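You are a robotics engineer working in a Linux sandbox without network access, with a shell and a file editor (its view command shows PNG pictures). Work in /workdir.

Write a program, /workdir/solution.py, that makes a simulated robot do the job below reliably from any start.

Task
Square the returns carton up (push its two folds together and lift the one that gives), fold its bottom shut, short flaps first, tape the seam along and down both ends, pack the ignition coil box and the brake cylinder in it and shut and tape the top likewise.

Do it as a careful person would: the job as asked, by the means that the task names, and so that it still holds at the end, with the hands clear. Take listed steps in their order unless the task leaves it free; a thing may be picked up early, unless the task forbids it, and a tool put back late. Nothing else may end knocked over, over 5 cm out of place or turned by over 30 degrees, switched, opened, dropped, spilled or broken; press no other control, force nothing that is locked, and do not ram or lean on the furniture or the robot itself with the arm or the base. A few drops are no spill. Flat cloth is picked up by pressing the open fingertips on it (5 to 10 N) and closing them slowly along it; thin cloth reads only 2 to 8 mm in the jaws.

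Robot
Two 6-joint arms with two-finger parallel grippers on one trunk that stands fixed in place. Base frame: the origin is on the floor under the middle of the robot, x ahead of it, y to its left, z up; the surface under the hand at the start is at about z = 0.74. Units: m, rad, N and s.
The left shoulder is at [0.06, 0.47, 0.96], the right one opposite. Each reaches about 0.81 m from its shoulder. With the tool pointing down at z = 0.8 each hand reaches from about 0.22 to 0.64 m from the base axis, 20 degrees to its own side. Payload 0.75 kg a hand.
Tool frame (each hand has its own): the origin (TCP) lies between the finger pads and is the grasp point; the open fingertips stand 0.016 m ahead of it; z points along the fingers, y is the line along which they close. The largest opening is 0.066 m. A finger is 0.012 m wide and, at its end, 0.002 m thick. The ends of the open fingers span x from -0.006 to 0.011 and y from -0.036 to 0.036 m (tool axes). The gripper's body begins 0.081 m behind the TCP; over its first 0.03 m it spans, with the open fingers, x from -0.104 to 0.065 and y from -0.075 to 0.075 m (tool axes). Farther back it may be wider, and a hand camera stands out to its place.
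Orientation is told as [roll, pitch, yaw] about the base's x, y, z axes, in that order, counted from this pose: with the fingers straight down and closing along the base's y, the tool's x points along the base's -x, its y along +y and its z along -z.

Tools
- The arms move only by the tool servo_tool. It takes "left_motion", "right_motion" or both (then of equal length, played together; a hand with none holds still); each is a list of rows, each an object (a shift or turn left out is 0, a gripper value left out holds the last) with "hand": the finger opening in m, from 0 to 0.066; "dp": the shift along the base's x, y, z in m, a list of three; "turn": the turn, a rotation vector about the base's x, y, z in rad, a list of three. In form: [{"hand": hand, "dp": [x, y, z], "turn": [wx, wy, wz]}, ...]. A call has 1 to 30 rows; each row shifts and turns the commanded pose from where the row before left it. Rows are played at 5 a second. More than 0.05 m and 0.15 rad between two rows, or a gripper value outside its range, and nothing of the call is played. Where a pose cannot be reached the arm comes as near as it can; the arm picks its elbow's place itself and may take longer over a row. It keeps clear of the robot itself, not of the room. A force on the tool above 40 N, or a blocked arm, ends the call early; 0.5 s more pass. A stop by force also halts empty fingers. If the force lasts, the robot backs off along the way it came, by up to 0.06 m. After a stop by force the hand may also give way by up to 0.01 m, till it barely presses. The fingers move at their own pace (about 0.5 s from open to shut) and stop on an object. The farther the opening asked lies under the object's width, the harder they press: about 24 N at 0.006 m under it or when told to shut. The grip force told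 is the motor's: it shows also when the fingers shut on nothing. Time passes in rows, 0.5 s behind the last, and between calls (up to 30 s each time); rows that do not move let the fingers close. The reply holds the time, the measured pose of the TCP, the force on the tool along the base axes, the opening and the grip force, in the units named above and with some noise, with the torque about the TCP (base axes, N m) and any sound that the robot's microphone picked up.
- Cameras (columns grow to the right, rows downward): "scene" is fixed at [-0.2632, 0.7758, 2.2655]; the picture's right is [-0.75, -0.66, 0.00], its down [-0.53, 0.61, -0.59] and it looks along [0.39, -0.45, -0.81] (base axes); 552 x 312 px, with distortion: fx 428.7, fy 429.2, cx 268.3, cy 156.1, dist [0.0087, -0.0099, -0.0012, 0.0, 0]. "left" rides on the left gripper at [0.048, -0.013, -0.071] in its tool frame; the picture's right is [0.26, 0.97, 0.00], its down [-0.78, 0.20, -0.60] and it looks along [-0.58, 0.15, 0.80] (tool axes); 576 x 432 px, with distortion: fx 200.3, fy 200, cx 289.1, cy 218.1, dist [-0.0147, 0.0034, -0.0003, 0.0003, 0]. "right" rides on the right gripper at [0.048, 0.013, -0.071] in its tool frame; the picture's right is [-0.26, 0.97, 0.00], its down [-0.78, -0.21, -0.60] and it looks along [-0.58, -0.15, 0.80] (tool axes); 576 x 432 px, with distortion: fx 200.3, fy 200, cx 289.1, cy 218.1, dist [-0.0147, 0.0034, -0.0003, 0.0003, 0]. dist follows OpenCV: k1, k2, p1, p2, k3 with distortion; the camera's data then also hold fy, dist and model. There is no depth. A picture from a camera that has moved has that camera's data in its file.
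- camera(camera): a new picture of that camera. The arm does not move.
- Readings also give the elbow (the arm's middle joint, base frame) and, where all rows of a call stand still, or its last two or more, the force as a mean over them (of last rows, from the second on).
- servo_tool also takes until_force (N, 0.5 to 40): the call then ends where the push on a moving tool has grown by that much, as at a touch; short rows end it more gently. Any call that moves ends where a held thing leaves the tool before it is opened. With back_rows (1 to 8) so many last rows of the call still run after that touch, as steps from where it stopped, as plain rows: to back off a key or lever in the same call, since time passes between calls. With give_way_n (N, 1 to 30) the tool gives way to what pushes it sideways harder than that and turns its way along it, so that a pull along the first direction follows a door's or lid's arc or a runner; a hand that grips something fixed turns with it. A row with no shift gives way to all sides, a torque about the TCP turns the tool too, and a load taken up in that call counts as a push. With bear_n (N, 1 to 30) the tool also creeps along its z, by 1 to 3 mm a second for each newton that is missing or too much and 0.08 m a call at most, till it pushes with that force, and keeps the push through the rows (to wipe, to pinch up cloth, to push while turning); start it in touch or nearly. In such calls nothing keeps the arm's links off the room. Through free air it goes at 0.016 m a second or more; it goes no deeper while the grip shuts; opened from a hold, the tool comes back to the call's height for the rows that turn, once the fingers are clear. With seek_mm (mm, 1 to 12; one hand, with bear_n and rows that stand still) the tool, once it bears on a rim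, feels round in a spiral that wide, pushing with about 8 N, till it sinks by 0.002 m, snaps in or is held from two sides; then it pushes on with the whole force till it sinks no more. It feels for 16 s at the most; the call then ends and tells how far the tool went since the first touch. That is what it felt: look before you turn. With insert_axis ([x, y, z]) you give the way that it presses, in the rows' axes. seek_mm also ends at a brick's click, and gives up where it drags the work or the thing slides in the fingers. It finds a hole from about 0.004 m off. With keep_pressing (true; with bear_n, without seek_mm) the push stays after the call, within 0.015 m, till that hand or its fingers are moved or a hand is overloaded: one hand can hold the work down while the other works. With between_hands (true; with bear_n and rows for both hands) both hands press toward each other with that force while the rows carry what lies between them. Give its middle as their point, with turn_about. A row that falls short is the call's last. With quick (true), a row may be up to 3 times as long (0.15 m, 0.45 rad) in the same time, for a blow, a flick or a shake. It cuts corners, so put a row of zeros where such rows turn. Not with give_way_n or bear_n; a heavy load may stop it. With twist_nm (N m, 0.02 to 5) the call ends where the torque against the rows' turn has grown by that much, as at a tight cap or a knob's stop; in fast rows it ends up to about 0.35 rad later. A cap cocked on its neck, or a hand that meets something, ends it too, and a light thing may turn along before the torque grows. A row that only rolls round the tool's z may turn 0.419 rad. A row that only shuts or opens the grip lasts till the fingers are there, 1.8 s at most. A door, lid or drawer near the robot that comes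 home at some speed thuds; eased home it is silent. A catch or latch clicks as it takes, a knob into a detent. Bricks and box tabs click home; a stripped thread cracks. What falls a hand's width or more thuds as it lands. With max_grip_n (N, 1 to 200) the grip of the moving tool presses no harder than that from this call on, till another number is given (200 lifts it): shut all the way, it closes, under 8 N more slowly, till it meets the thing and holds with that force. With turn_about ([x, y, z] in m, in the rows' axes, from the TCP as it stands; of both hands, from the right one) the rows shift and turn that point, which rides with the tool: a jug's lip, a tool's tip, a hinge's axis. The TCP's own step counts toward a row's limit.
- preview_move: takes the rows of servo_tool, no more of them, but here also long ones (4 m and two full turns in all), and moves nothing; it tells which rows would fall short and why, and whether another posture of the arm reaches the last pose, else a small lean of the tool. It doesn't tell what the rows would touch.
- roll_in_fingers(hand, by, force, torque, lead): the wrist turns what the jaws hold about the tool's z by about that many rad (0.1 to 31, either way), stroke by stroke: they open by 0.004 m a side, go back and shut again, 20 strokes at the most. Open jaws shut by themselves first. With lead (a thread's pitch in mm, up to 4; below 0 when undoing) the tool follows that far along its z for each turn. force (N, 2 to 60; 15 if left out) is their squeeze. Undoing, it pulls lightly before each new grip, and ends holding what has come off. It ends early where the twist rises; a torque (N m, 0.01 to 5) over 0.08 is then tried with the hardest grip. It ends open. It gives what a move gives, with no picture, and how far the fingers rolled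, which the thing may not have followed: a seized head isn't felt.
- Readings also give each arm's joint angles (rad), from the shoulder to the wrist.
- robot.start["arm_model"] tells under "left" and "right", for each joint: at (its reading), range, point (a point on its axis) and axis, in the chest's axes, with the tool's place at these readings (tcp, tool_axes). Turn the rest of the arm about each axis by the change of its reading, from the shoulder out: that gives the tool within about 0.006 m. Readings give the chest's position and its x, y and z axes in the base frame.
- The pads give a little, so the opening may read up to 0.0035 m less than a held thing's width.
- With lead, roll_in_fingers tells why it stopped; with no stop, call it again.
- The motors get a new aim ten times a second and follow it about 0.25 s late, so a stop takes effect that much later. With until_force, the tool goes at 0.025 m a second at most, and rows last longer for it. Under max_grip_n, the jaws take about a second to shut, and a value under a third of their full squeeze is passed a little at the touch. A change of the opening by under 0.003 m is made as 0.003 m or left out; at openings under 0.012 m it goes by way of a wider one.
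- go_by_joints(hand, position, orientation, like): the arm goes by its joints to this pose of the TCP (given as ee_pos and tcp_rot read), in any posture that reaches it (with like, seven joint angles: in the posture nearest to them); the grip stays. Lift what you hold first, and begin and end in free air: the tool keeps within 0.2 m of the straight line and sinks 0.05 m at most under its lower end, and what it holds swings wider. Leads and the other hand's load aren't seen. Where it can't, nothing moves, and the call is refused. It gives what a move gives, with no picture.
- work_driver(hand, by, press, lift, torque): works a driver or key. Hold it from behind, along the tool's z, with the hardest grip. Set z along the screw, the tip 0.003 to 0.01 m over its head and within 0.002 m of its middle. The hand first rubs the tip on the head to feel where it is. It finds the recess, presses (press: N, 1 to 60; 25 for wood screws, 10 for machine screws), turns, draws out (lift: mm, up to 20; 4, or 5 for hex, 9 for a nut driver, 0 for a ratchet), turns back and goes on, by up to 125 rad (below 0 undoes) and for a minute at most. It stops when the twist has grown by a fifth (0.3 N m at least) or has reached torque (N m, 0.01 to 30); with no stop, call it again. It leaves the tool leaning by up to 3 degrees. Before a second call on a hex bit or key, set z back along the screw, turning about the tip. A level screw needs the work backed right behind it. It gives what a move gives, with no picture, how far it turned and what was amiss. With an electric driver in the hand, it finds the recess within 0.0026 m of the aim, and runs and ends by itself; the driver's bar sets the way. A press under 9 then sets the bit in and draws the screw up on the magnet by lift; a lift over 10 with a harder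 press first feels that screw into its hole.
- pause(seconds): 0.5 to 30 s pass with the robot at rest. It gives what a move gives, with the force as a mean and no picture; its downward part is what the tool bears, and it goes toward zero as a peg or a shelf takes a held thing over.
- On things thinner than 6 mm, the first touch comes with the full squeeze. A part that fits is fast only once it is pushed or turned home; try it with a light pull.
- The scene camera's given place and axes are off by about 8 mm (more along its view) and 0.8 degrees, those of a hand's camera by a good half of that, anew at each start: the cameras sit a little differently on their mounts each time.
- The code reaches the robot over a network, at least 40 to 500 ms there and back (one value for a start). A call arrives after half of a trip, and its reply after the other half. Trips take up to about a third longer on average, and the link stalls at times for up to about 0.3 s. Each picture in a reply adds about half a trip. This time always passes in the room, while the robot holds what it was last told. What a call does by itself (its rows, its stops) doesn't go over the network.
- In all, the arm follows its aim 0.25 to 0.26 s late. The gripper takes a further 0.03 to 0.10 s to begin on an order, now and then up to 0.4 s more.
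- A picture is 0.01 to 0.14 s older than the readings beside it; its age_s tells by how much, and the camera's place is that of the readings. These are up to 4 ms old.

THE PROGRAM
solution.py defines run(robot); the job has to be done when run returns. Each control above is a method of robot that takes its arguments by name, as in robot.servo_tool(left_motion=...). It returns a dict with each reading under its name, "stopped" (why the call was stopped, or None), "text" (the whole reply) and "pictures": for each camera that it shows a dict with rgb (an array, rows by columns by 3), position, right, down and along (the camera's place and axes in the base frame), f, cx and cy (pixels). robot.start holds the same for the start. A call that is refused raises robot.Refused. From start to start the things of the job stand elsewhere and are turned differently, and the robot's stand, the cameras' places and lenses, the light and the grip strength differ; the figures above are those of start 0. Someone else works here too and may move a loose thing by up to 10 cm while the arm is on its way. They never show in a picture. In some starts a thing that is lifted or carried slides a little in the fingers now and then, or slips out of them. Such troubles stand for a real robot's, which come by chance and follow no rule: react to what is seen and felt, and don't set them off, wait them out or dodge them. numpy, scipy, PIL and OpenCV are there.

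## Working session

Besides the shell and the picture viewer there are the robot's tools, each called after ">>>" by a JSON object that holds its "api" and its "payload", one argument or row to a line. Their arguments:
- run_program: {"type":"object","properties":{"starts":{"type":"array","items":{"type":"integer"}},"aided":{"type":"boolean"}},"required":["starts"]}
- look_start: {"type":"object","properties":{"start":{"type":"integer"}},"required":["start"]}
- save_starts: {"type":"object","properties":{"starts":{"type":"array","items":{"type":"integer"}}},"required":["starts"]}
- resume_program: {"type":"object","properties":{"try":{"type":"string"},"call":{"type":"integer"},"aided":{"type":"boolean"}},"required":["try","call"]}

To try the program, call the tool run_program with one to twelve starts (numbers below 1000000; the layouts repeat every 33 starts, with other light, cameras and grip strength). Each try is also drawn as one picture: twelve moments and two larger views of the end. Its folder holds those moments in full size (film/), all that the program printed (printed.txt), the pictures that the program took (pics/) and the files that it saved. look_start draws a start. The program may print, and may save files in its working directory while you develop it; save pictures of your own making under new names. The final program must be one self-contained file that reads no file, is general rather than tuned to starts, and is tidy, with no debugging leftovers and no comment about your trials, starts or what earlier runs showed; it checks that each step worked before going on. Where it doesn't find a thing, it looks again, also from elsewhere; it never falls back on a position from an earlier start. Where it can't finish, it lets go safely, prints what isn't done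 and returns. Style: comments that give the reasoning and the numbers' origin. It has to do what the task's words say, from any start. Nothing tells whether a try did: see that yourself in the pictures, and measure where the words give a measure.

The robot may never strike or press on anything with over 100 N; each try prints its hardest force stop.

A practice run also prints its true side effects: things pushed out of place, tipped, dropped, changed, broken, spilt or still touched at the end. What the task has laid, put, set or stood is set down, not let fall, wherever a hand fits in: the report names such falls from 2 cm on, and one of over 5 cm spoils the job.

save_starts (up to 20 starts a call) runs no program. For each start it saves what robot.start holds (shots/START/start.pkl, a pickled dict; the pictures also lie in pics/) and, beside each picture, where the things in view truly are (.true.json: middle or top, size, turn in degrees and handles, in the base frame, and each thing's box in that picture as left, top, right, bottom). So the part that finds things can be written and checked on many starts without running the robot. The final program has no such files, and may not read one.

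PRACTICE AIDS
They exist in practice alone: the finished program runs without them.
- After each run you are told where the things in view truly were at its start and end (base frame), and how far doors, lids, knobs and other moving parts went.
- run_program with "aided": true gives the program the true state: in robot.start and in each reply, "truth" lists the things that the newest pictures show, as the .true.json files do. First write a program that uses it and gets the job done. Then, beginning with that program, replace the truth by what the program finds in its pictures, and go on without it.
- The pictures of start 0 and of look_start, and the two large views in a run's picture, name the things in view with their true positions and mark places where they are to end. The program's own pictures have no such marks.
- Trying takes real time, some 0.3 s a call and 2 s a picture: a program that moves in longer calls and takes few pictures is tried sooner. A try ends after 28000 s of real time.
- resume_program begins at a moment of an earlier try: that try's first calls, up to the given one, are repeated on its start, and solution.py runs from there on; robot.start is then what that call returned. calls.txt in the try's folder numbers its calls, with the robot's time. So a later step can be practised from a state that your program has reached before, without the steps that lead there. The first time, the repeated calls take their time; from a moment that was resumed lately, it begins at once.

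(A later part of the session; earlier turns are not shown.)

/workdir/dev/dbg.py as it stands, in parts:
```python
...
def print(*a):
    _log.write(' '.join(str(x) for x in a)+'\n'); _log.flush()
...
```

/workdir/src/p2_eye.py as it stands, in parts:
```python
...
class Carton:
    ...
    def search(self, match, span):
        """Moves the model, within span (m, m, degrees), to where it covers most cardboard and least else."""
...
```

```bash
cd /workdir; cat src/p1_arm.py
```

```text
import contextlib
import copy
import functools
import itertools
import math
import re

import cv2
import numpy as np
from scipy.ndimage import map_coordinates
from scipy.optimize import minimize
from scipy.spatial.transform import Rotation

# ---------------------------------------------------------------------------------------------- geometry

rad, norm = np.radians, np.linalg.norm


def V(*values):
    return np.array(values, float)


X, Y, Z = np.eye(3)
DOWN = np.diag([-1., 1, -1])  # the tool's axes at roll = pitch = yaw = 0


def unit(v):
    return v / norm(v)


def turn(w):
    return cv2.Rodrigues(np.array(w, float))[0]


def turn_between(A, B):
    return Rotation.from_matrix(B @ A.T).as_rotvec()


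def about(axis, degrees):
    return turn(axis * rad(degrees))


def heading(azimuth, elevation):
    """The unit vector with these angles in degrees: azimuth from x toward y, elevation upward."""
    a, e = rad(azimuth), rad(elevation)
    return V(math.cos(a) * math.cos(e), math.sin(a) * math.cos(e), math.sin(e))


def frame(z, x):
    """Axes with this z, and with an x as near to the given one as can be."""
    z = unit(z)
    x = unit(x - z * (x @ z))
    return np.column_stack([x, np.cross(z, x), z])


def between(a, b, share):
    """A pose is a pair (place, axes)."""
    return a[0] + (b[0] - a[0]) * share, turn(turn_between(a[1], b[1]) * share) @ a[1]


def shifted(pose, shift):
    return pose[0] + shift, pose[1]


def backed(pose, distance):
    return shifted(pose, -distance * pose[1][:, 2])


def chain(a, b):
    return a[0] + a[1] @ b[0], a[1] @ b[1]


def inverse(pose):
    return -pose[1].T @ pose[0], pose[1].T


def steps_needed(a, b, shift, angle):
    return int(max(norm(b[0] - a[0]) / shift, norm(turn_between(a[1], b[1])) / angle)) + 1


def stack(rows):
    return tuple(np.array(column) for column in zip(*rows))


def block(low, high):
    return (V(*low) + high) / 2, np.eye(3), (V(*high) - low) / 2


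def corners(box):
    return box[0] + (V(*itertools.product((-1, 1), repeat=3)) * box[2]) @ box[1].T


def box_distance(points, boxes):
    """From each point to each box. Boxes are (middles, axes, half sizes)."""
    middle, axes, half = boxes
    out = abs(np.einsum('nbi,bij->nbj', points[:, None] - middle, axes)) - half
    return norm(np.maximum(out, 0), axis=2) + np.minimum(out.max(2), 0)


class Trouble(Exception):
    """A step did not work and may be tried again; the text says why."""


class GiveUp(Exception):
    """A step has been tried as often as is worth while."""


# ---------------------------------------------------------------------------------------------- one arm

LEFT, RIGHT = 'left', 'right'
SIDE = {LEFT: 1, RIGHT: -1}
TIP, OPEN = .016, .066
# Link lengths and joint ranges as in robot.start['arm_model']. The third of the seven readings never moves.
UPPER, UPPER_BEND, FORE, HAND = math.hypot(.3, .05955), math.atan2(.05955, .3), .3, .1999
Q_MIN, Q_MAX = V(-3.054, -1.815, .035, -3.054, -1.832, -3.054), V(3.054, 1.221, 3.106, 3.054, 2.199, 3.054)


class Arm:
    """Kinematics. 'Told' poses are what the motors say; true ones include the errors found by calibrate()."""

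    # How large the errors may be: joint zeros, shoulder shift and tilt, camera shift and turn on its mount.
    SPREAD = V(.012, .012, .012, .04, .02, .05, *[.004] * 3, *[.005] * 3, *[.005] * 3, *[.007] * 3)

    STIFFNESS = V(140, 280, 280, 110, 130, 50)  # N m a rad, from the forces read at known lags

    def __init__(self, hand):
        self.side = SIDE[hand]
        self.shoulder = V(.06, .47 * self.side, .96)
        self.error = np.zeros(18)

    def links(self, q):
        """The told TCP, tool axes, elbow and wrist."""
        m = -self.side
        base = turn(Z * m * q[0])
        elbow = self.shoulder + base @ V(math.sin(q[1] + UPPER_BEND), 0, math.cos(q[1] + UPPER_BEND)) * UPPER
        fore = base @ turn(Y * (q[1] + q[2]))
        wrist = elbow + fore[:, 2] * FORE
        R = fore @ turn(Z * m * q[3]) @ turn(Y * q[4]) @ turn(Z * m * q[5])
        return wrist + R[:, 2] * HAND, R, elbow, wrist

    def told(self, q):
        return self.links(q)[:2]

    def true(self, q, error=None):
        e = self.error if error is None else error
        p, R = self.told(q + e[:6])
        tilt = turn(e[9:12])
        return self.shoulder + e[6:9] + tilt @ (p - self.shoulder), tilt @ R

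    def camera(self, q, mount, error=None):
        e = self.error if error is None else error
        p, R = self.true(q, e)
        return p + R @ (mount[0] + e[12:15]), R @ turn(e[15:18]) @ mount[1]

    def joints(self, pose, margin=1):
        """The readings that put the tool truly at this pose, or None; with margin 0 right up to the arm's limits.
        The wrist always stays bent the way it starts, as the servo cannot pass through a straight wrist."""
        m, back = -self.side, turn(-self.error[9:12])
        R = back @ pose[1]
        w = back @ (pose[0] - self.shoulder - self.error[6:9]) - R[:, 2] * HAND
        d = norm(w)
        if not .1 < d < UPPER + FORE - .003 * margin:
            return None
        swing, slope = math.atan2(w[1], w[0]), math.atan2(math.hypot(w[0], w[1]), w[2])
        upper = slope - math.acos((UPPER ** 2 + d ** 2 - FORE ** 2) / (2 * UPPER * d))
        fore = slope + math.acos((FORE ** 2 + d ** 2 - UPPER ** 2) / (2 * FORE * d))
        W = (turn(Z * swing) @ turn(Y * fore)).T @ R
        q = V(m * swing, upper - UPPER_BEND, fore - upper + UPPER_BEND, m * math.atan2(W[1, 2], W[0, 2]),
              math.acos(np.clip(W[2, 2], -1, 1)), m * math.atan2(W[2, 1], -W[2, 0])) - self.error[:6]
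        return q if np.minimum(q - Q_MIN, Q_MAX - q).min() > .025 * margin - .005 and q[4] > .08 * margin else None

    def spare(self, pose):
        """By how much the pose is within reach; a joint's 0.1 rad count as 0.01 m."""
        q = self.joints(pose)
        if q is None:
            return -1
        return min(UPPER + FORE - norm(self.links(q + self.error[:6])[3] - self.shoulder), *np.r_[q - Q_MIN, Q_MAX - q, q[4]] / 10)

    def reaches(self, q):
        """How far out from the shoulder the elbow, the wrist and the TCP are."""
        p, _, elbow, wrist = self.links(q)
        return (np.array([elbow, wrist, p]) - self.shoulder) @ heading(np.degrees(-self.side * q[0]), 0)

    def strain(self, q, weight=0):
        """The moment about the shoulder, in kg m, of the arm's own weight and of a load in N. The motor lifts
        1.36 briskly and 1.46 only slowly; beyond that the arm stays behind till the call is stopped."""
        return self.reaches(q) @ V(.8, 1.2, .4 + weight / 10)

    def give(self, q):
        """How far each joint sags below its command and how far friction lets it trail (rad). Both grow with
        the weight's lever; the factors are a fit of readings against commands in free air."""
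        (e, w, t), lever = self.reaches(q), self.strain(q)
        sag = V(0, .0223 * lever, .0168 * (w - e + .4 * (t - e)), 0, .0075 * (t - w), 0)
        return sag, V(.0028, .003 + .0127 * abs(lever), .0071, .0023, .0033, 0)

    def yielding(self, q, force, point):
        """How far the joints' springs bend when the tool pushes with this force at this point of its own."""
        def place(q):
            p, R = self.told(q)
            return p + R @ point
        return (np.array([place(q + 1e-4 * d) for d in np.eye(6)]) - place(q)) @ force / 1e-4 / self.STIFFNESS

    def balls(self, q, width):
        """Balls (middles, radii) that fill the gripper and the forearm."""
        p, R = self.true(q)
        _, _, elbow, wrist = self.links(q + self.error[:6])
        rows = [(0, s * (width / 2 + y), z, r) for s in (1, -1)
                for y, z, r in ((0, .010, .006), (.003, -.004, .011), (.007, -.024, .018), (.01, -.055, .027))]
        rows += [(0, y, -.096, .022) for y in (-.056, -.02, .02, .056)] + [(0, 0, z, .04) for z in (-.13, -.17, -.21)]
        rows += [(-.045, 0, -.122, .034), (-.075, 0, -.122, .034), (.048, -.013 * self.side, -.09, .022)]
        rows = np.array(rows)
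        fore = np.linspace(wrist, elbow, 7)[1:]
        return np.vstack([p + rows[:, :3] @ R.T, fore]), np.r_[rows[:, 3], [.045] * 6]


# ---------------------------------------------------------------------------------------------- both arms

class Hands:
    """Moves the tools along true poses. The servo takes steps from its last command, so that command is kept
    here (sent), beside the pose that is wanted (aim). The joints are springs: the lag of the tool behind its
    aim tells how hard it presses, about 1.2 N a mm downward and 0.6 N a mm sideways."""

    def __init__(self, robot):
        self.robot, self.reply = robot, robot.start
        self.arm = {h: Arm(h) for h in SIDE}
        self.q, self.lead, self.sent, self.aim, self.push, self.heard = {}, {}, {}, {}, {}, ''
        self.holding = set()  # the hands that are meant to have something between their fingers
        self.nose = {h: Z * TIP for h in SIDE}  # the point that pushes, in the tool's axes
        self.burden = {h: (0 * Z, 0 * Z) for h in SIDE}  # the force that bears a held thing, and its middle
        for h in SIDE:
            self.take_over(h)

    def joints(self, h):
        return np.delete(self.reply[h + '_joint angles'], 2)

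    def pose(self, h):
        return self.arm[h].true(self.joints(h))

    def width(self, h):
        return self.reply[h + '_width']

    def lag(self, h):
        return self.pose(h)[0] - self.aim[h][0]

    def take_over(self, h, stopped=False):
        """Goes on from where the arm is. A stop sets the command there too; else it lies above by the sag."""
        arm, q = self.arm[h], self.joints(h)
        self.q[h], self.aim[h], self.lead[h], self.push[h] = q, self.pose(h), np.zeros(6), np.zeros(3)
        self.sent[h] = arm.told(q if stopped else q - arm.give(q)[0])

    def call(self, tool, **arguments):
        reply = getattr(self.robot, tool)(**arguments)
        if tool != 'camera':  # a picture comes without readings
            self.reply, self.heard = reply, self.heard + reply['text']
        return reply

    def commands(self, h, path, push):
        """For each pose the command that gets the tool there against sag and friction, while its push goes
        evenly over into the given one."""
        arm, q, lead, out = self.arm[h], self.q[h], self.lead[h], []
        margin = arm.joints(self.aim[h]) is not None  # an arm that has got to its limits must be let out again
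        for pose, force in zip(path, np.linspace(self.push[h], push, len(path) + 1)[1:]):
            new = arm.joints(pose, margin)
            if new is None or abs(new - q).max() > 1.2:
                raise Trouble(f'the {h} hand cannot reach {np.round(pose[0], 2)}')
            sag, friction = arm.give(new)
            q, lead = new, np.clip(lead + 6 * (new - q), -friction, friction)
            bend = sum(arm.yielding(q, *load) for load in ((force, self.nose[h]), self.burden[h]) if load[0].any())
            out.append((arm.told(q + lead - sag + bend), q, lead, pose, force))
        return out

    def send(self, commands, grip, options):
        """Sends the commands as rows within the servo's limits. The servo also stops where it thinks that a held
        thing has left the fingers; if they only brushed something or still hold it, both hands go on."""
        rows, before = [dict(self.sent)], dict(self.sent)
        for i in range(len(next(iter(commands.values())))):
            last = rows[-1]
            n = max(steps_needed(last[h], commands[h][i], .048, .145) for h in commands)
            rows += [{h: between(last[h], commands[h][i], (k + 1) / n) for h in commands} for k in range(n)]
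        for first in range(1, len(rows), 30):
            motions = {h + '_motion': [] for h in commands}
            for row, h in itertools.product(rows[first:first + 30], commands):
                motions[h + '_motion'].append({'dp': (row[h][0] - self.sent[h][0]).tolist(),
                                               'turn': turn_between(self.sent[h][1], row[h][1]).tolist()})
                self.sent[h] = row[h]
            for h in grip if first == 1 else ():
                motions[h + '_motion'][0]['hand'] = float(grip[h])
            widths = {h: self.width(h) for h in self.holding}
            reply = self.call('servo_tool', **motions, **options)
            if reply['stopped'] or 'as far as the arm can' in reply['text']:
                kept = dict(self.aim), dict(self.push)
                for h in SIDE if reply['stopped'] else commands:
                    self.take_over(h, bool(reply['stopped']))
                left = re.search(r'row (\d+) \((\w+) hand\): the held thing left', reply['stopped'] or '')
                if not left or any(self.width(h) < max(widths[h] - .005, .012) for h in widths):
                    raise Trouble(f"a move was cut short ({reply['stopped'] or 'out of reach'})")
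                self.aim, self.push = kept
                rest = rows[min(first + int(left[1]) - 1, len(rows) - 1):]
                return self.send({h: [row.get(h, before[h]) for row in rest] for h in SIDE}, {}, options)

    def play(self, paths, grip=None, push=None, free=False, **options):
        """Plays the hands' paths in step. free says that they end touching nothing, so that what lag is left
        can be taken out of the next command."""
        count = max(map(len, paths.values()))
        push = {h: np.zeros(3) if free else self.push[h] for h in paths} | (push or {})
        plans = {h: self.commands(h, path + path[-1:] * (count - len(path)), push[h]) for h, path in paths.items()}
        self.send({h: [entry[0] for entry in plan] for h, plan in plans.items()}, grip or {}, options)
        for h, plan in plans.items():
            _, self.q[h], self.lead[h], self.aim[h], self.push[h] = plan[-1]
        for h in paths if free else ():
            off = turn_between(self.aim[h][1], self.pose(h)[1])
            self.sent[h] = self.sent[h][0] + .7 * self.lag(h), turn(.7 * off) @ self.sent[h][1]

    def through(self, ways, step=.03, **options):
        """Straight lines through each hand's poses, at most step a row."""
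        paths = {h: [self.aim[h]] for h in ways}
        for i in range(max(map(len, ways.values()))):
            ends = {h: (paths[h][-1], way[min(i, len(way) - 1)]) for h, way in ways.items()}
            n = max(steps_needed(a, b, step, min(.12, 8 * step)) for a, b in ends.values())
            for h, (a, b) in ends.items():
                paths[h] += [between(a, b, (k + 1) / n) for k in range(n)]
        self.play({h: path[1:] for h, path in paths.items()}, **options)

    def to(self, poses, step=.03, **options):
        self.through({h: [pose] for h, pose in poses.items()}, step, **options)

    def by(self, shifts, step=.03, **options):
        self.to({h: shifted(self.aim[h], shift) for h, shift in shifts.items()}, step, **options)

    def hold(self, hands, rows=2, **options):
        self.play({h: [self.aim[h]] * rows for h in hands}, **options)

    def grip(self, widths, rows=3, **options):
        self.hold(widths, rows, grip=widths, **options)

    def press(self, push, rows=4):
        self.hold(push, rows, push=push)

    def touch(self, hands, direction=-Z, reach=.015):
        """Goes on in short steps till each tool stays behind, and makes that place its aim."""
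        free = {h: self.lag(h) @ direction for h in hands}
        for _ in range(round(reach / .0025)):
            self.by({h: .0025 * direction for h in free})
            for h in [h for h in free if self.lag(h) @ direction < free[h] - .003]:
                self.aim[h] = shifted(self.aim[h], direction * (self.lag(h) @ direction))
                self.q[h] = self.arm[h].joints(self.aim[h])
                del free[h]
            if not free:
                return
        raise Trouble('a hand met nothing where it should have touched')

    def settle(self, hands, within=.001):
        """Takes out what lag friction has left in free air."""
        for _ in range(4):
            if max(norm(self.lag(h)) for h in hands) > within:
                self.hold(hands, 1, free=True)

    def sweep(self, h, start, end):
        """Joint angles on the straight way from start to end, one for each row. An arm that is nearly stretched
        or near the end of its strength goes slowly, as it would else be stopped for force in free air."""
        qs, told, share = [start], self.arm[h].told, 0
        while share < 1:
            strain = self.arm[h].strain(qs[-1], self.burden[h][0][2])
            step = min(np.interp(qs[-1][2], (.55, .9), (.025, .13)), np.interp(strain, (1.3, 1.38), (.13, .02)))
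            step /= abs(end - start).max() + 1e-6
            while steps_needed(told(qs[-1]), told(q := start + min(share + step, 1) * (end - start)), .04, .135) > 1:
                step *= .85
            qs.append(q)
            share += step
        return qs[1:]
```

```bash
cd /workdir/dev; cat strips.py; cat harness.py; python3 strips.py 104 2>&1 | head -60 | cut -c1-230
```

```text
"""strips.py runs: each strip's last rows: sounds and the roller's true place"""
import sys,glob,re
for r in sys.argv[1:]:
  for d in sorted(glob.glob('/workdir/runs/%03d_start*'%int(r))):
    rows=[]; h=''; out=[]
    for l in open(d+'/loud.txt'):
        if 'heard' in l: h+=''.join(w[0] for w in re.findall('rip|snap',l)).replace('rr','r').replace('rr','r').replace('rr','r').upper()[-3:]
        elif l.startswith('#'):
            m=re.search(r'tape_seam>roll.* p(\S+) s.*roller (-?\d+),(-?\d+),(-?\d+) th(\d+)',l)
            if m: rows.append((h,*m.groups()))
            h=''
        elif l.startswith('- ') and rows: out.append([rows,'']); rows=[]
        elif l.startswith('  tape ') and out: out[-1][1]=l[7:].strip()
    for rows,t in out:
        k=[i for i,x in enumerate(rows) if int(x[3])<-120]
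        if not k: print(d[-7:],'incomplete'); continue
        print(d[-7:],' '.join('%s/%s%s'%(x[3],x[4],x[0]) for x in rows[k[0]-3:k[0]+7]),'th',rows[k[0]][5],'x',rows[min(k[0]+4,len(rows)-1)][2],t[-4:] if set(t[:-4])<=set('# ') else t)

# ======================= development only
import pickle, base64, traceback, time, zlib
np.set_printoptions(suppress=True,precision=4,linewidth=250)
_log=open('log.txt','w'); _n=[0]; _loud=open('loud.txt','w')
def LOG(*a):
    for f in (_log,_loud): f.write(' '.join(str(x) for x in a)+'\n'); f.flush()
def mm(v): return ','.join('%d'%round(1000*x) for x in v)
def TRACE(views,scene,points,edges,miss):
    boxes,poses=scene; _n[0]+=1
    for i,view in enumerate(views[:3]):
        im=view.rgb[:,:,::-1].copy(); k,n,uv,w,free=edges[i]; m=view.pixels(located(boxes,points,k),poses[i])
        for j in range(len(k)):
            cv2.circle(im,tuple(int(round(t)) for t in m[j]),1,((0,255,0) if free[j] else (255,255,0)) if w[j]>0 and abs(miss[i][j])<1.5 else (0,0,255) if free[j] else (255,0,255),-1)
        cv2.imwrite('fit%03d_%d.jpg'%(DEV[0].n,i),im)
DEV=[None,None]; RAW=[]
def SAVE(name,im): cv2.imwrite('%s%03d.jpg'%(name,DEV[0].n),im)
class Dev(Job):
    loud=False; raw=False; hp=None
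    def call(s,tool,**kw):
        r=super().call(tool,**kw); s.n+=1; s.note(r); DEV[1]=r
        x=[l for l in r['text'].split('\n') if l and not l.startswith(('taken','left_','right_','chest','t: ','truth','stops so far')) and (s.raw or 'joints allow' not in l)]
        hp=[l for l in x if l.startswith('hardest press')]
        if hp==s.hp: x=[l for l in x if l not in hp]
        elif hp: s.hp=hp
        if x and all(l.startswith('heard') and 'thud' not in l and 'crack' not in l for l in x): _loud.write('      '+x[0]+'\n')
        elif x: LOG('  NOTE #%d'%s.n,[l.replace('; the commanded pose is now the measured one','').replace(' (the readings are from after the stop)','')[:200] for l in x],*(['w',mm([s.width(h) for h in SIDE])] if r.get('stopped') else []))
        return r
    def play(s,paths,*a,**k):
        try: super().play(paths,*a,**k)
        finally:
            by=[x.name for x in traceback.extract_stack()[:-1] if x.name not in('play','through','to','by','hold','grip','press','w','persist')][-2:]
            o='#%d %s'%(s.n,'>'.join(by))
            for h in [h for h in SIDE if h in paths]: o+=' %s(%s) e%s F%s w%.0f'%(h[0].upper(),mm(s.pose(h)[0]),mm(s.lag(h)),mm(V(*s.reply[h+'_contact_force'])/1000),s.width(h)*1000)
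            if RIGHT in s.holding and RIGHT in paths: o+=s.guntext()
            elif LEFT in s.holding or 'move_part' in by or 'rake_nearer' in by: o+=''.join(' %s(%s)y%d'%(n[0],mm(s.T[n]['centre']),s.T[n]['yaw']) for n in ('ignition coil box','brake cylinder') if n in s.seen)
            else: o+=s.real()
            _loud.write(o+'\n'); _loud.flush()
    def note(s,r):
        t=r.get('truth') or []; s.seen=[x['name'].replace('returns carton ','') for x in t]; s.T.update(zip(s.seen,t))
    def real(s):
        T=s.T; o=''
        if 'left wall' in s.seen and 'right wall' in s.seen:
            a,b=(V(*T[n]['centre']) for n in ('left wall','right wall')); o+=' c(%s) y%.1f'%(mm((a+b)/2),(np.degrees(math.atan2(*(a-b)[1::-1])))%180-90)
        else:
            for n in ('left wall','right wall','back wall'):
                if n in s.seen: o+=' %s(%s)'%(n[0],mm(T[n]['centre'])); break
        for n in ['left wall','right wall','back wall']:
            if n in s.seen: o+=' W%g'%round(T[n]['now'] if n!='back wall' else 180-T[n]['now'],1); break
        for e in ['bottom','top']:
            o+=' '+e[0]+':'+','.join('%s%d'%(w[0],round(T[w+' '+e+' flap']['now'])) for w in ['left','right','front','back'] if w+' '+e+' flap' in s.seen)
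        return o
    def tell(s,hands=(),tag=''):
        o='#%d t%.0f %s'%(s.n,s.reply['t'],tag)
        for h in hands: o+=' %s(%s) e%s F%s w%.0f'%(h[0].upper(),mm(s.pose(h)[0]),mm(s.lag(h)),mm(V(*s.reply[h+'_contact_force'])/1000),s.width(h)*1000)
        LOG(o+s.real())
    def dump(s,v):
        d={k:x for k,x in v.__dict__.items() if k not in('red','yellow','light','card')}; d['T']={k:s.T[k] for k in s.seen}; d['rgb']=cv2.imencode('.png',v.rgb)[1]; d['carton']=s.carton and (s.carton.standing,s.carton.state.copy()); d['things']=dict(s.things); d['by']=[x.name for x in traceback.extract_stack()[-6:-2]]; d['tool']={h:s.pose(h) for h in SIDE}; d['width']={h:s.width(h) for h in SIDE}
        pickle.dump(d,open('view%03d.pkl'%s.n,'wb')); return v
    keep=False
    def picture(s,c):
        v=super().picture(c)
        return s.dump(v) if s.keep else v
    def gunpose(s):
        if 'red tape gun' not in s.seen: return None
        g=s.T['red tape gun']; p,R=s.pose(RIGHT); c=V(*g['centre']); h=V(*g['handles'][0])
        e=unit(c-h); n=unit(np.cross(e,R[:,1])); gx=turn(-n*.1808)@e; return h,np.column_stack([gx,np.cross(n,gx),n])
    def guntext(s):
        g=s.gunpose()
        if g is None: return ' unseen'
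        p,R=chain(inverse(s.pose(RIGHT)),g); o=R.T@(.014*Z-p); r=chain(g,(ROLLER,np.eye(3))); r=chain(inverse(s.top()),r); a=-r[1][:,0]
        return ' p%.1f s%.1f tip %s w%.1f roller %s th%.0f'%(np.degrees(math.atan2(R[0,0],R[2,0])),np.degrees(math.asin(R[1,0])),mm(o),1000*s.width(RIGHT),mm(r[0]),np.degrees(math.atan2(a[2],-a[1])))
    def guntell(s,tag=''): LOG('   gun',tag,s.guntext())
    def model(s,tag=''):
        c=s.carton; LOG('   model',tag,'c(%s) y%.1f W%.1f'%(mm(c.pose()[0]),*c.state[3:5]),np.round(c.state[5:]).astype(int),'| true'+s.real())
    stop=99
    def persist(s,step,*a,**k):
        def w(*a):
            if s.n>s.n0: s.mark(step.__name__)
            return step(*a)
        w.__name__=step.__name__; return super().persist(w,*a,**k)
    def stage(s,i,name):
        LOG('=====',i,name); s.now=i
        if i>=s.stop: s.mark('end'); raise SystemExit
    def mark(s,name):
        if 't' not in DEV[1]: s.call('pause',seconds=.5)
        d={k:v for k,v in s.__dict__.items() if k not in('robot','reply','views','gun','coil','brake','table','way_back')}; d['spots']={k:getattr(s,k).spot for k in ('gun','coil','brake')}; d['cells']=s.table and np.int8([s.table.cells,s.table.top])
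        d['arm']={h:a.error for h,a in s.arm.items()}; d['carton']=s.carton and s.carton.__dict__
        pickle.dump(d,open('mark_%s_%d.pkl'%(name,s.n),'wb')); LOG('-',name,'#%d'%s.n,'t%.0f'%s.reply['t'])
def start_picture(robot): return dict(rgb=np.zeros((8,8,3),np.uint8),position=Z,right=X,down=Y,along=Z,f=1,cx=0,cy=0)
def run(robot):
    s=DEV[0]=Dev(robot); s.n=0; s.T={}; s.note(robot.start)
    if STATE:
        d=pickle.loads(zlib.decompress(base64.b64decode(STATE[min(STATE,key=lambda t:abs(t-robot.start['t']))])))
        for h,e in d.pop('arm').items(): s.arm[h].error=e
        c=d.pop('carton')
        for k,v in d.pop('spots',{}).items(): getattr(s,k).spot=v
        if c: s.carton=Carton(0,0,0); s.carton.__dict__.update(c)
        cells=d.pop('cells',None)
        if cells is not None: s.table=TableMap.__new__(TableMap); s.table.cells,s.table.top=cells[0],cells[1]>0; s.table.points=V(.1,-1.05,TABLE)+.005*np.stack([*np.indices((180,330)),np.zeros((180,330))],-1)
        s.__dict__.update(d)
    s.n0=s.n
    try: main(s)
    except SystemExit: pass
    except Exception: LOG('\n'.join(l for l in traceback.format_exc().split('\n') if '^' not in l and '~~' not in l)[-500:]); s.tell(SIDE)
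start27 -87/16R -111/17R -113/16 -141/10 -150/-2 -147/-19 -139/-19 -140/-22R -139/-22 -140/-39R th 38 x -8 ####
start27 -85/17R -111/16R -112/17 -141/9 -147/0 -142/-18 -135/-19 -135/-20R -135/-20 -135/-38R th 38 x -9 ####
start29 -67/16 -97/15 -101/16 -127/12 -141/0 -140/-5 -141/-5 -137/-5 -134/-5 -134/-6 th 36 x -35 
start29 -85/15R -109/15R -110/16 -138/11 -146/0 -142/-16 -140/-23 -139/-26 -137/-23R -136/-41R th 38 x -2 ####
start29 -78/17 -105/18 -104/18 -135/11S -143/1 -140/-18 -135/-21 -134/-24 -134/-23R -133/-41R th 37 x 13 ######:################# #### .###
start29 -72/16R -98/16R -100/16 -129/8 -139/-4 -135/-22 -132/-26 -134/-29 -133/-28SR -132/-45R th 38 x 4 .###
start31 -84/15R -108/15R -111/14 -137/11 -145/0 -143/-18 -134/-18 -135/-19R -135/-20 -135/-36R th 37 x 3 ####
start32 -79/15R -104/15R -105/16 -135/9 -143/-4 -141/-21 -137/-26 -136/-28 -135/-26R -136/-44R th 38 x 2 ####
start32 -80/15R -107/15R -110/14 -134/10 -144/-2 -142/-20 -135/-23 -135/-25 -133/-23R -134/-41R th 38 x 9 ####
start33 -87/15R -111/15R -113/15 -137/10 -147/-1 -142/-17 -139/-21 -138/-21R -139/-21 -140/-40R th 37 x -5 ####
start33 -85/16R -110/16R -113/16 -141/9 -149/-2 -145/-18 -136/-19 -136/-20R -134/-19 -136/-37R th 37 x -3 ####
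start34 -82/16R -109/16R -109/16 -136/10 -146/-1 -143/-18 -140/-22 -140/-21R -141/-22 -139/-38R th 37 x 6 ####
start34 -82/16R -108/16R -111/15 -137/10 -144/-1 -142/-17 -136/-21 -136/-20R -136/-20 -136/-37R th 37 x 5 ####
start35 -81/17R -108/16R -110/16 -143/6 -149/-5 -146/-20 -139/-24 -139/-24 -139/-24R -138/-40R th 38 x 2 ####
start35 -88/16R -112/16R -115/15 -144/8 -148/0 -147/-19 -132/-19 -134/-19 -134/-18 -133/-37R th 38 x -3 ####
start36 -86/16 -112/16 -115/15 -141/10 -151/-2 -148/-18 -139/-18 -139/-18 -138/-19 -138/-37 th 38 x -33 
start36 -87/15R -111/15R -111/15 -138/9 -149/-3 -146/-20 -139/-21 -137/-22 -138/-23R -137/-39R th 37 x -14 ####
start36 -81/17R -110/16R -110/17 -139/10 -147/-1 -144/-18 -135/-19 -136/-20R -136/-21 -135/-38R th 38 x -15 ####
start37 -83/13R -106/15R -107/15 -134/10 -144/-2 -141/-19 -134/-21R -135/-25 -134/-24 -134/-39R th 38 x -5 ####
start37 -81/15R -108/15R -109/15 -136/10 -145/-2 -142/-19 -134/-22R -134/-27 -133/-24 -133/-40R th 38 x 5 ####
start39 -88/12R -108/13R -111/13 -138/9 -146/-2 -143/-19 -137/-24 -137/-26 -136/-27R -136/-44R th 38 x -3 ####
start39 -77/17R -104/16R -106/17 -136/5 -144/-5 -141/-22 -137/-26 -136/-28 -136/-28R -136/-46R th 38 x -14 ####
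start49 -90/12R -113/12R -114/12 -136/12 -146/0 -142/-16 -134/-18R -135/-20 -135/-19R -135/-36 th 37 x 4 ####
start49 -82/17R -105/17R -107/17 -133/12 -142/0 -140/-17 -132/-18 -133/-23 -132/-22R -132/-37R th 37 x 10 ####
start55 -85/15R -109/14R -112/14 -140/9 -147/-1 -145/-20 -139/-22 -139/-22R -139/-22 -141/-40R th 38 x 5 ####
```

```bash
cd /workdir/dev; for s in 29 36; do echo == $s; grep -n -E 'tape_seam|see_grasp|   gun|anchor' ../runs/104_start$s/loud.txt | head -34 | sed -e 's/tape_seam>//' -e 's/ R([^)]*)//' | cut -c1-140; done
```

```text
== 29
311:#309 see_grasp>travel e2,1,2 F2,1,-9 w22 p38.4 s-0.5 tip 3,-3,7 w21.7 roller -10,-73,115 th73
313:  see_grasp [ 43.9  -5.3 -12.7   1.1] 0.72
314:   gun   p38.6 s0.0 tip 3,-3,7 w21.7 roller -9,-72,117 th73
338:#332 see_grasp>travel e3,1,-4 F2,-1,-9 w22 p37.6 s-1.1 tip 3,-3,8 w21.7 roller 9,-76,115 th73
340:  see_grasp [ 43.6  -4.9 -14.   -0.3] 0.76
341:   gun   p38.4 s-1.3 tip 3,-3,7 w21.7 roller 7,-77,116 th74
342:#336 anchor>travel L(236,-157,978) e-1,0,0 F-1,14,-2 w0 l(296,-79,876) W88.4 b:l96,f79,b79 t:l0,f0,b2
343:#337 anchor L(237,-157,951) e1,1,2 F0,-8,9 w0 l(296,-80,876) W88.4 b:l96,f79,b79 t:l0,f0,b2
344:#338 anchor L(237,-157,948) e1,1,5 F-1,5,25 w0 l(296,-80,876) W88.4 b:l96,f90,b79 t:l0,f0,b1
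345:#339 fly e-3,0,0 F-1,-8,-8 w22 p37.5 s-1.7 tip 3,-5,10 w21.7 roller 5,161,-41 th94
346:#340 roll e1,0,-2 F2,14,-1 w22 p37.6 s0.6 tip 3,-4,9 w21.7 roller 10,138,-43 th96
347:#341 roll e-1,1,-1 F-2,-6,-7 w23 p37.6 s5.5 tip 2,-4,9 w22.9 roller 9,136,-44 th96
349:#342 roll e-1,1,-1 F-1,-6,-9 w23 p38.0 s6.9 tip 1,-4,9 w23.2 roller 8,138,-45 th95
351:#343 roll e-1,0,-1 F-1,6,-9 w23 p37.3 s6.5 tip 2,-4,9 w23.2 roller 10,136,-25 th95
353:#344 roll e0,0,0 F0,6,-8 w23 p37.8 s6.5 tip 1,-5,10 w23.2 roller 10,136,-9 th93
354:#345 roll e3,0,1 F1,13,2 w22 p39.2 s1.6 tip 0,-4,9 w22.0 roller 4,136,-6 th89
355:#346 roll e3,1,-1 F0,8,-3 w22 p39.3 s1.4 tip 0,-4,9 w21.7 roller 0,135,10 th86
356:#347 roll e-1,1,0 F1,10,1 w22 p38.9 s1.2 tip -1,-3,9 w21.7 roller -2,128,20 th81
357:#348 roll e-3,4,1 F1,12,2 w22 p38.8 s3.1 tip -1,-3,9 w22.0 roller -3,127,20 th76
358:#349 roll e-4,4,-7 F-1,9,3 w23 p38.1 s5.8 tip 0,-3,8 w22.6 roller -5,137,4 th73
359:#350 roll e-6,13,-9 F2,15,1 w26 p40.4 s12.0 tip -4,-2,10 w26.4 roller -18,103,17 th56
361:#351 roll e1,0,-2 F2,4,5 w26 p44.1 s11.7 tip -5,-1,10 w26.0 roller -23,-6,17 th54
362:#352 roll e3,-2,-5 F0,2,2 w26 p44.6 s11.4 tip -5,-1,9 w25.7 roller -22,-67,16 th42
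363:#353 roll e2,-1,-4 F-2,3,-2 w25 p45.0 s9.1 tip -4,-1,9 w24.8 roller -25,-97,15 th35
364:#354 roll e2,-1,2 F1,0,1 w22 p47.1 s2.8 tip -6,-1,10 w22.3 roller -32,-101,16 th35
365:#355 roll e1,0,0 F-3,3,-6 w22 p47.6 s0.8 tip -7,-1,9 w21.7 roller -34,-127,12 th36
366:#356 roll e1,-2,2 F1,-1,-2 w22 p48.3 s-0.5 tip -7,-1,9 w21.7 roller -36,-141,0 th36
367:#357 roll e5,-9,8 F2,-9,10 w22 p51.0 s0.0 tip -7,-1,9 w21.7 roller -38,-140,-5 th34
368:#358 roll e5,-13,10 F5,-19,11 w22 p51.6 s-0.0 tip -7,-1,9 w21.7 roller -35,-141,-5 th35
369:#359 roll e4,-11,8 F3,-12,9 w22 p51.0 s-2.3 tip -7,-1,10 w22.0 roller -35,-137,-5 th34
370:#360 roll e3,-8,7 F4,-13,8 w23 p50.2 s-4.8 tip -6,-1,9 w22.6 roller -34,-134,-5 th34
371:#361 roll e5,-18,12 F6,-22,15 w22 p52.8 s-1.4 tip -5,0,9 w22.0 roller -36,-134,-6 th30
372:#362 roll e7,-24,15 F6,-26,18 w22 p53.8 s1.3 tip -3,0,10 w22.0 roller -34,-133,-7 th26
373:#363 roll e10,-21,24 F2,-22,18 w22 p55.8 s0.5 tip 3,0,10 w21.7 roller -35,-132,-3 th39
== 36
311:#308 see_grasp>travel e2,-1,3 F1,0,-8 w22 p38.9 s-0.8 tip 6,0,3 w21.6 roller -7,-81,117 th74
313:  see_grasp [35.7 -7.2 -4.6 -0.2] 0.64
314:   gun   p38.5 s-0.4 tip 6,1,3 w21.6 roller -5,-80,120 th73
335:#331 see_grasp>travel e0,2,-1 F1,-1,-8 w22 p38.3 s-1.3 tip 6,0,3 w21.6 roller -18,-79,121 th73
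337:  see_grasp [35.6 -6.3 -6.  -0.4] 0.64
338:   gun   p37.9 s-0.5 tip 5,0,4 w21.6 roller -17,-77,122 th73
361:#354 see_grasp>travel e1,2,-1 F2,1,-3 w22 p37.9 s-0.9 tip 6,1,3 w21.6 roller -16,-79,119 th73
363:  see_grasp [35.1 -6.2 -5.7 -0.5] 0.65
364:   gun   p37.5 s-1.2 tip 6,0,3 w21.6 roller -14,-79,121 th73
365:#358 anchor>travel L(254,-158,978) e-2,-1,-1 F0,-4,3 w0 c(332,-201,876) y9.7 W89 b:l93,r97,f79,b79 t:l0,f0,b2
366:#359 anchor L(256,-158,952) e0,-1,2 F0,-7,6 w0 c(332,-201,876) y9.7 W89 b:l93,r97,f79,b79 t:l0,f0,b2
367:#360 anchor L(258,-158,948) e1,-1,4 F0,-1,23 w0 c(332,-201,876) y9.7 W89 b:l93,r97,f90,b79 t:l0,f0,b2
368:#361 fly e-1,-2,0 F-3,-13,-10 w22 p38.1 s-1.3 tip 6,-1,4 w21.6 roller -16,157,-39 th94
370:#362 roll e0,0,-2 F4,17,1 w22 p37.8 s1.1 tip 6,0,3 w21.8 roller -14,138,-41 th95
372:#363 roll e-3,1,-2 F-4,-7,-11 w23 p37.6 s6.1 tip 5,0,4 w22.9 roller -17,138,-42 th95
374:#364 roll e-5,2,-1 F-5,-9,-11 w23 p36.6 s5.7 tip 5,0,4 w22.9 roller -12,137,-22 th94
376:#365 roll e-4,2,-1 F1,15,-2 w23 p37.5 s5.8 tip 6,0,4 w22.9 roller -15,137,-5 th92
377:#366 roll e2,-2,1 F3,14,3 w22 p37.4 s3.2 tip 4,0,3 w22.1 roller -12,137,-3 th87
378:#367 roll e4,-2,1 F3,12,3 w22 p36.5 s1.3 tip 3,0,4 w21.6 roller -11,130,16 th86
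379:#368 roll e-3,3,0 F3,13,4 w22 p36.7 s0.6 tip 4,-1,3 w21.6 roller -18,126,24 th81
380:#369 roll e2,-1,-3 F3,9,2 w22 p40.2 s0.4 tip 3,0,3 w21.6 roller -29,97,18 th81
381:#370 roll e3,-4,3 F1,5,12 w22 p41.1 s-0.4 tip 3,0,3 w21.6 roller -29,94,16 th81
383:#371 roll e1,-2,3 F1,4,10 w22 p41.0 s0.6 tip 4,0,4 w21.6 roller -31,21,16 th71
384:#372 roll e0,0,2 F2,4,9 w22 p41.0 s3.7 tip 4,0,4 w22.3 roller -33,-40,16 th62
385:#373 roll e0,-1,-1 F-1,1,8 w23 p41.0 s5.7 tip 4,1,5 w22.7 roller -32,-86,16 th46
386:#374 roll e1,-1,-1 F-2,3,2 w23 p41.2 s5.5 tip 4,0,5 w22.7 roller -33,-112,16 th37
387:#375 roll e1,-2,0 F1,0,1 w22 p40.9 s1.9 tip 4,1,4 w21.8 roller -31,-115,15 th37
388:#376 roll e-1,-1,-2 F-3,4,-7 w22 p40.6 s-0.5 tip 3,0,4 w21.6 roller -33,-141,10 th38
389:#377 roll e-1,-1,-2 F1,1,-2 w22 p40.7 s-1.1 tip 3,0,4 w21.6 roller -35,-151,-2 th37
390:#378 roll e-1,-1,-1 F1,-1,-2 w22 p40.1 s-0.6 tip 4,1,4 w21.6 roller -31,-148,-18 th37
391:#379 roll e-1,2,-2 F4,-6,-4 w22 p40.3 s-1.0 tip 3,0,4 w21.6 roller -34,-139,-18 th37
392:#380 roll e-2,2,-2 F1,-4,-1 w22 p40.0 s-4.1 tip 3,1,4 w22.3 roller -33,-139,-18 th37
393:#381 roll e-3,1,-3 F1,-5,-1 w23 p38.9 s-6.1 tip 3,0,5 w22.7 roller -30,-138,-19 th37
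394:#382 roll e-2,0,-3 F1,-7,0 w23 p39.2 s-6.0 tip 3,1,4 w22.7 roller -29,-138,-37 th36
```

```bash
cd /workdir/dev; cat > lat.py <<'E'
"""lat.py runs: lateral place of the roller along each strip"""
import sys,glob,re
for r in sys.argv[1:]:
  for d in sorted(glob.glob('/workdir/runs/%03d_start*'%int(r))):
    rows=[]; out=[]; sg=''; tg=''; mod=''
    for l in open(d+'/loud.txt'):
        if l.startswith('  see_grasp'): sg=' '.join(l[11:].replace('[','').replace(']','').split())
        elif l.startswith('   gun'): tg=' '.join(l.split()[1:5])
        elif l.startswith('   model'):
            m=re.search(r'model.* c\((\d+),(-?\d+),\d+\) y(\S+) .*true c\((\d+),(-?\d+),\d+\) y(\S+)',l); mod='%+d'%(int(m[1])-int(m[4])) if m else '?'
        elif l.startswith('#'):
            m=re.search(r'tape_seam>(roll|fly).* p(\S+) s.*roller (-?\d+),(-?\d+),(-?\d+) th(\d+)',l)
            if m: rows.append(m.groups())
        elif l.startswith('- ') and rows: out.append([rows,'',sg,tg,mod]); rows=[]
        elif l.startswith('  tape ') and out: out[-1][1]=l[7:].strip()
    for rows,t,sg,tg,mod in out:
        k=[i for i,x in enumerate(rows) if int(x[3])<60]
        if not k: continue
        k=k[0]
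        print(d[-7:],'%-28s|%-24s'%(sg,tg),'m',mod,'x',rows[0][2],rows[k-7][2],' '.join(x[2] for x in rows[k-4:k+3]),'ok' if set(t)<=set('# ') else 'BAD %d'%sum(c in '.:' for c in t))
E
python3 lat.py 104 101 98 | cut -c1-150
```

```text
start27 37.8 -7.6 -7.1 -0.7 0.71    |p38.0 s-1.0 tip 4,2,2    m +2 x -5 -7 0 -2 -4 -3 -7 -5 -2 ok
start27 39.4 -6.6 -8. -0.7 0.69     |p39.3 s-0.5 tip 5,2,2    m +5 x -2 -5 -2 -1 -1 -1 -6 -5 -5 ok
start29 43.6 -4.9 -14. -0.3 0.76    |p38.4 s-1.3 tip 3,-3,7   m ? x 5 10 -2 -3 -5 -18 -23 -22 -25 ok
start29 43.1 -11.7 -14.3 0.8 0.72   |p38.8 s-0.8 tip -4,-3,5  m +0 x 0 -2 -12 -13 -13 -13 -14 -11 -7 ok
start29 41.8 -0.9 -11.1 -1.2 0.76   |p35.9 s-1.6 tip 6,-3,10  m +2 x 5 9 4 6 6 5 9 11 13 BAD 2
start29 38.6 1.7 -4.1 1.3 0.76      |p33.6 s-0.4 tip 10,-3,15 m +5 x 1 4 -1 0 3 3 5 6 6 BAD 1
start31 39.3 -6.5 -6.1 -0.1 0.76    |p36.7 s-0.5 tip 3,-3,5   m ? x 5 1 4 5 0 2 2 4 7 ok
start32 41.3 -12.3 -8.3 -0.5 0.7    |p39.8 s-0.9 tip -3,-4,-3 m -6 x 8 5 5 7 4 8 2 1 3 ok
start32 37.9 -5.8 -6.9 -1.1 0.7     |p36.7 s-1.8 tip 2,-4,-3  m -4 x 6 7 5 7 8 8 6 6 7 ok
start33 38.9 -4.6 -12.4 -0.6 0.68   |p38.6 s-0.5 tip 7,2,-2   m +3 x -4 -6 -3 -2 -2 -5 -5 -5 -2 ok
start33 37.7 -1.9 -12.7 -0.2 0.65   |p37.7 s-0.9 tip 8,2,-3   m +4 x -5 -8 -4 -6 -6 -2 -4 -2 3 ok
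start34 41.2 -4.8 -12.8 0.7 0.68    |p39.1 s0.7 tip 3,0,-6    m -6 x 9 6 6 8 8 9 6 4 7 ok
start34 40.6 -3.3 -11.1 -0.2 0.67   |p38.9 s-0.8 tip 5,0,-6   m -5 x 8 10 9 9 11 11 3 4 10 ok
start35 44.5 -6.2 -19. -1.2 0.71    |p42.9 s-0.5 tip 3,2,-14  m ? x 3 7 2 4 4 3 1 4 8 ok
start35 45.4 -9.6 -19.2 -0.4 0.69   |p44.6 s0.0 tip 0,2,-14   m -1 x 3 3 -1 2 -1 1 -3 0 4 ok
start36 35.1 -6.2 -5.7 -0.5 0.65    |p37.5 s-1.2 tip 6,0,3    m +5 x -16 -12 -11 -18 -29 -29 -31 -33 -32 ok
start36 38.2 -10. -7.6 -0.9 0.66    |p39.6 s-1.5 tip 1,0,3    m +5 x -15 -15 -12 -14 -14 -14 -15 -15 -12 ok
start36 35.6 -1.4 -6.9 -0.6 0.67    |p36.7 s-1.1 tip 8,0,6    m +5 x -13 -13 -10 -8 -8 -8 -14 -12 -8 ok
start37 36.7 -4.6 -6.8 -1. 0.75     |p35.3 s-1.6 tip 4,-6,7   m ? x -2 -6 -4 -3 -4 -5 -10 -8 -6 ok
start37 37.8 -5.5 -6.6 -1.1 0.72    |p36.1 s-2.0 tip 4,-5,8   m +3 x -5 -2 0 0 -1 1 -3 2 5 ok
start39 41.7 -37.9 8.6 -0.2 0.81    |p38.4 s-0.5 tip -27,-1,24 m ? x 2 8 10 9 9 8 3 -3 1 ok
start39 47.8 -6.4 -10.5 0.1 0.67    |p45.7 s-0.6 tip 0,0,4    m +4 x 1 0 -5 -2 -3 -3 -6 -7 -4 ok
start49 36.5 -5.2 -4.2 0.4 0.71     |p35.7 s0.1 tip 6,-4,0    m -5 x 4 1 4 4 5 4 1 1 7 ok
start49 35.6 -4.1 -5. 0. 0.72       |p34.1 s-0.3 tip 4,-3,1   m -2 x 4 3 6 7 7 8 4 8 12 ok
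start55 41.3 -4.8 -12.9 -1.1 0.77   |p38.7 s-0.9 tip 4,2,-3   m ? x 9 6 6 5 6 5 0 3 6 ok
start25 39.2 -5.6 -13.6 -0.1 0.63   |p37.2 s-0.7 tip 3,-5,-3  m +1 x 3 1 1 1 -1 0 -1 -1 2 ok
start25 40.6 -5.4 -14.2 -0. 0.61    |p38.1 s-0.8 tip 2,-5,-2  m +1 x 2 1 2 4 2 4 -3 -1 4 ok
start27 40.2 -12.4 -10.6 -0.6 0.66  |p41.0 s-0.4 tip -1,3,-1  m +4 x -5 -6 -5 -2 -6 -4 -8 -7 -3 ok
start28 34.8 -2.4 -3.6 -1.5 0.68    |p35.7 s-1.3 tip 9,2,7    m +1 x -9 -9 -4 -5 -6 -7 -9 -7 -6 ok
start28 38. -4.7 -6.5 -1.2 0.65     |p37.3 s-1.0 tip 8,2,6    m +3 x -2 -5 -2 -3 -2 -3 -6 -8 -8 ok
start29 43. -7.9 -13.3 -0.7 0.72    |p37.9 s-1.7 tip 0,-3,8   m +1 x 6 5 1 2 1 1 6 10 14 BAD 3
start29 42.8 -4.6 -10.3 0.8 0.7     |p37.9 s0.3 tip 4,-2,8    m +6 x 0 4 -3 -1 -2 -2 -3 3 3 ok
start31 40.3 -6.5 -7.7 -0.3 0.72    |p37.8 s-0.7 tip 4,-3,3   m ? x 4 3 5 6 7 4 2 5 8 ok
start32 38.3 -8.5 -7.2 -0.7 0.68    |p37.5 s-0.6 tip 1,-3,-5  m -8 x 5 8 11 11 9 11 9 12 14 ok
start44 39. -8.7 -9.9 -0.6 0.6      |p37.1 s-0.4 tip 2,1,-5   m -5 x 8 6 6 7 5 8 6 9 11 ok
start44 36.4 -6.2 -7.4 -1.2 0.55    |p35.7 s-1.3 tip 4,0,-6   m -5 x 6 5 7 7 5 7 1 2 5 ok
_start5 35.7 -4.1 -11.1 -0.7 0.48   |p38.1 s-0.2 tip 9,6,-9   m -1 x -4 -9 -3 -4 -4 -3 -3 0 5 ok
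_start5 37. -4.1 -11.3 -0.9 0.45    |p39.0 s-1.0 tip 7,5,-11  m +1 x -3 -7 -3 0 1 3 1 3 7 ok
start59 37.7 -10.1 -7.8 -1.4 0.63   |p38.6 s-1.2 tip 2,0,-8   m -4 x 0 -3 -1 -1 0 2 1 2 4 BAD 1
start59 39.2 -8.9 -8.7 -0.6 0.63    |p40.7 s-0.1 tip 3,0,-10  m ? x -5 -6 -5 -4 -4 -4 -2 -1 2 ok
start59 39.7 -13.3 -9.8 -0.4 0.63   |p39.9 s-0.6 tip -4,-1,-8 m -3 x 3 1 1 2 2 2 1 2 6 ok
start15 38.3 -8.1 -10.1 -0.8 0.72   |p36.9 s-0.4 tip 3,1,5    m +4 x -4 -5 -5 -1 -4 -5 -6 -6 -1 ok
start15 37.3 -6.3 -8.2 -0.2 0.71    |p36.7 s-0.2 tip 4,1,6    m +6 x -6 -5 -2 -2 -3 -2 -5 -5 0 ok
start16 36.3 -6.8 -0.9 -0.7 0.62    |p36.4 s-0.8 tip 6,-2,-1  m -7 x 5 1 6 6 6 3 -1 3 5 ok
start18 34.3 -4.4 -1.6 -1. 0.72     |p33.0 s-1.5 tip 6,-3,14  m +5 x -7 0 0 1 -2 1 -1 5 4 ok
start18 36.6 -4.7 -5.1 -1.4 0.69    |p35.0 s-1.5 tip 6,-1,11  m +6 x -4 -4 -3 -3 -2 -3 -9 -7 -5 ok
start19 37.8 -8.9 -10. -0.9 0.65    |p37.4 s-0.7 tip 3,0,7    m +8 x -9 -2 -4 -4 -6 -7 -8 -7 -5 ok
start19 39.3 -11.6 -10.2 -1.9 0.63  |p38.1 s-1.7 tip -2,2,9   m +9 x -6 -12 -7 -5 -8 -7 -12 -12 -7 ok
start20 38.9 -8.9 -11. -0.8 0.62    |p39.6 s-1.1 tip 3,-1,-2  m -1 x -8 -7 -6 -6 -8 -7 -7 -5 0 ok
start20 40.8 -12.1 -13.3 -0.9 0.63  |p40.1 s-1.0 tip -2,-1,-3 m +2 x -6 -5 -7 -4 -6 -6 -8 -4 -1 ok
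start21 39.9 -7.9 -6.2 -0.3 0.68    |p37.8 s-0.7 tip 4,-4,5   m ? x 2 3 3 2 3 2 0 0 4 ok
start21 39.6 -6.6 -5.2 -0.6 0.63    |p38.6 s-0.5 tip 3,-3,5   m +2 x -1 -6 -6 -2 -2 0 -3 -4 0 ok
start22 40.8 -3.5 -12.6 -0.3 0.68   |p37.2 s-0.7 tip 5,1,-2   m -2 x 8 7 9 7 7 7 6 12 12 ok
start22 39.4 -3.3 -11.8 -1. 0.65    |p36.8 s-1.3 tip 6,0,-2   m +0 x 2 8 7 6 6 5 4 9 8 ok
start24 39. -11.7 -4.9 0.8 0.64     |p37.5 s-0.5 tip 0,-3,6   m +1 x 3 1 4 5 5 2 0 -1 1 ok
start24 39.5 -9.7 -6.4 0.6 0.62     |p37.7 s-1.2 tip 2,-2,7   m +1 x 3 1 4 3 2 2 0 -3 -1 ok
start25 38.5 -6. -12.6 -0.5 0.63    |p36.7 s-0.8 tip 4,-4,-3  m +0 x 4 0 -2 1 -1 1 -1 -2 2 ok
start26 34.3 -7.7 -6.4 -1.5 0.6     |p36.4 s-1.4 tip 4,0,-7   m -4 x -6 -6 -5 -5 -5 -4 -3 1 1 ok
start26 40. -7.1 -10.1 -0.9 0.6     |p41.1 s-0.8 tip 2,0,-8   m -4 x -4 -3 -4 -3 -3 -3 -3 -3 2 ok
_start5 38. -7.6 -13.3 -1.2 0.48    |p40.7 s-0.7 tip 6,5,-13  m -1 x -4 -6 -3 -3 -5 -3 -6 -1 1 ok
_start7 38.9 -4.8 -6.6 -1. 0.61     |p38.3 s-0.5 tip 8,4,7    m +3 x -3 -4 -3 -2 -5 -4 -7 -7 -4 ok
_start7 41.9 -14.8 -10.5 -0.8 0.65  |p39.7 s0.1 tip -5,5,6    m +5 x 2 -1 -2 -4 -5 -6 -11 -9 -7 ok
```

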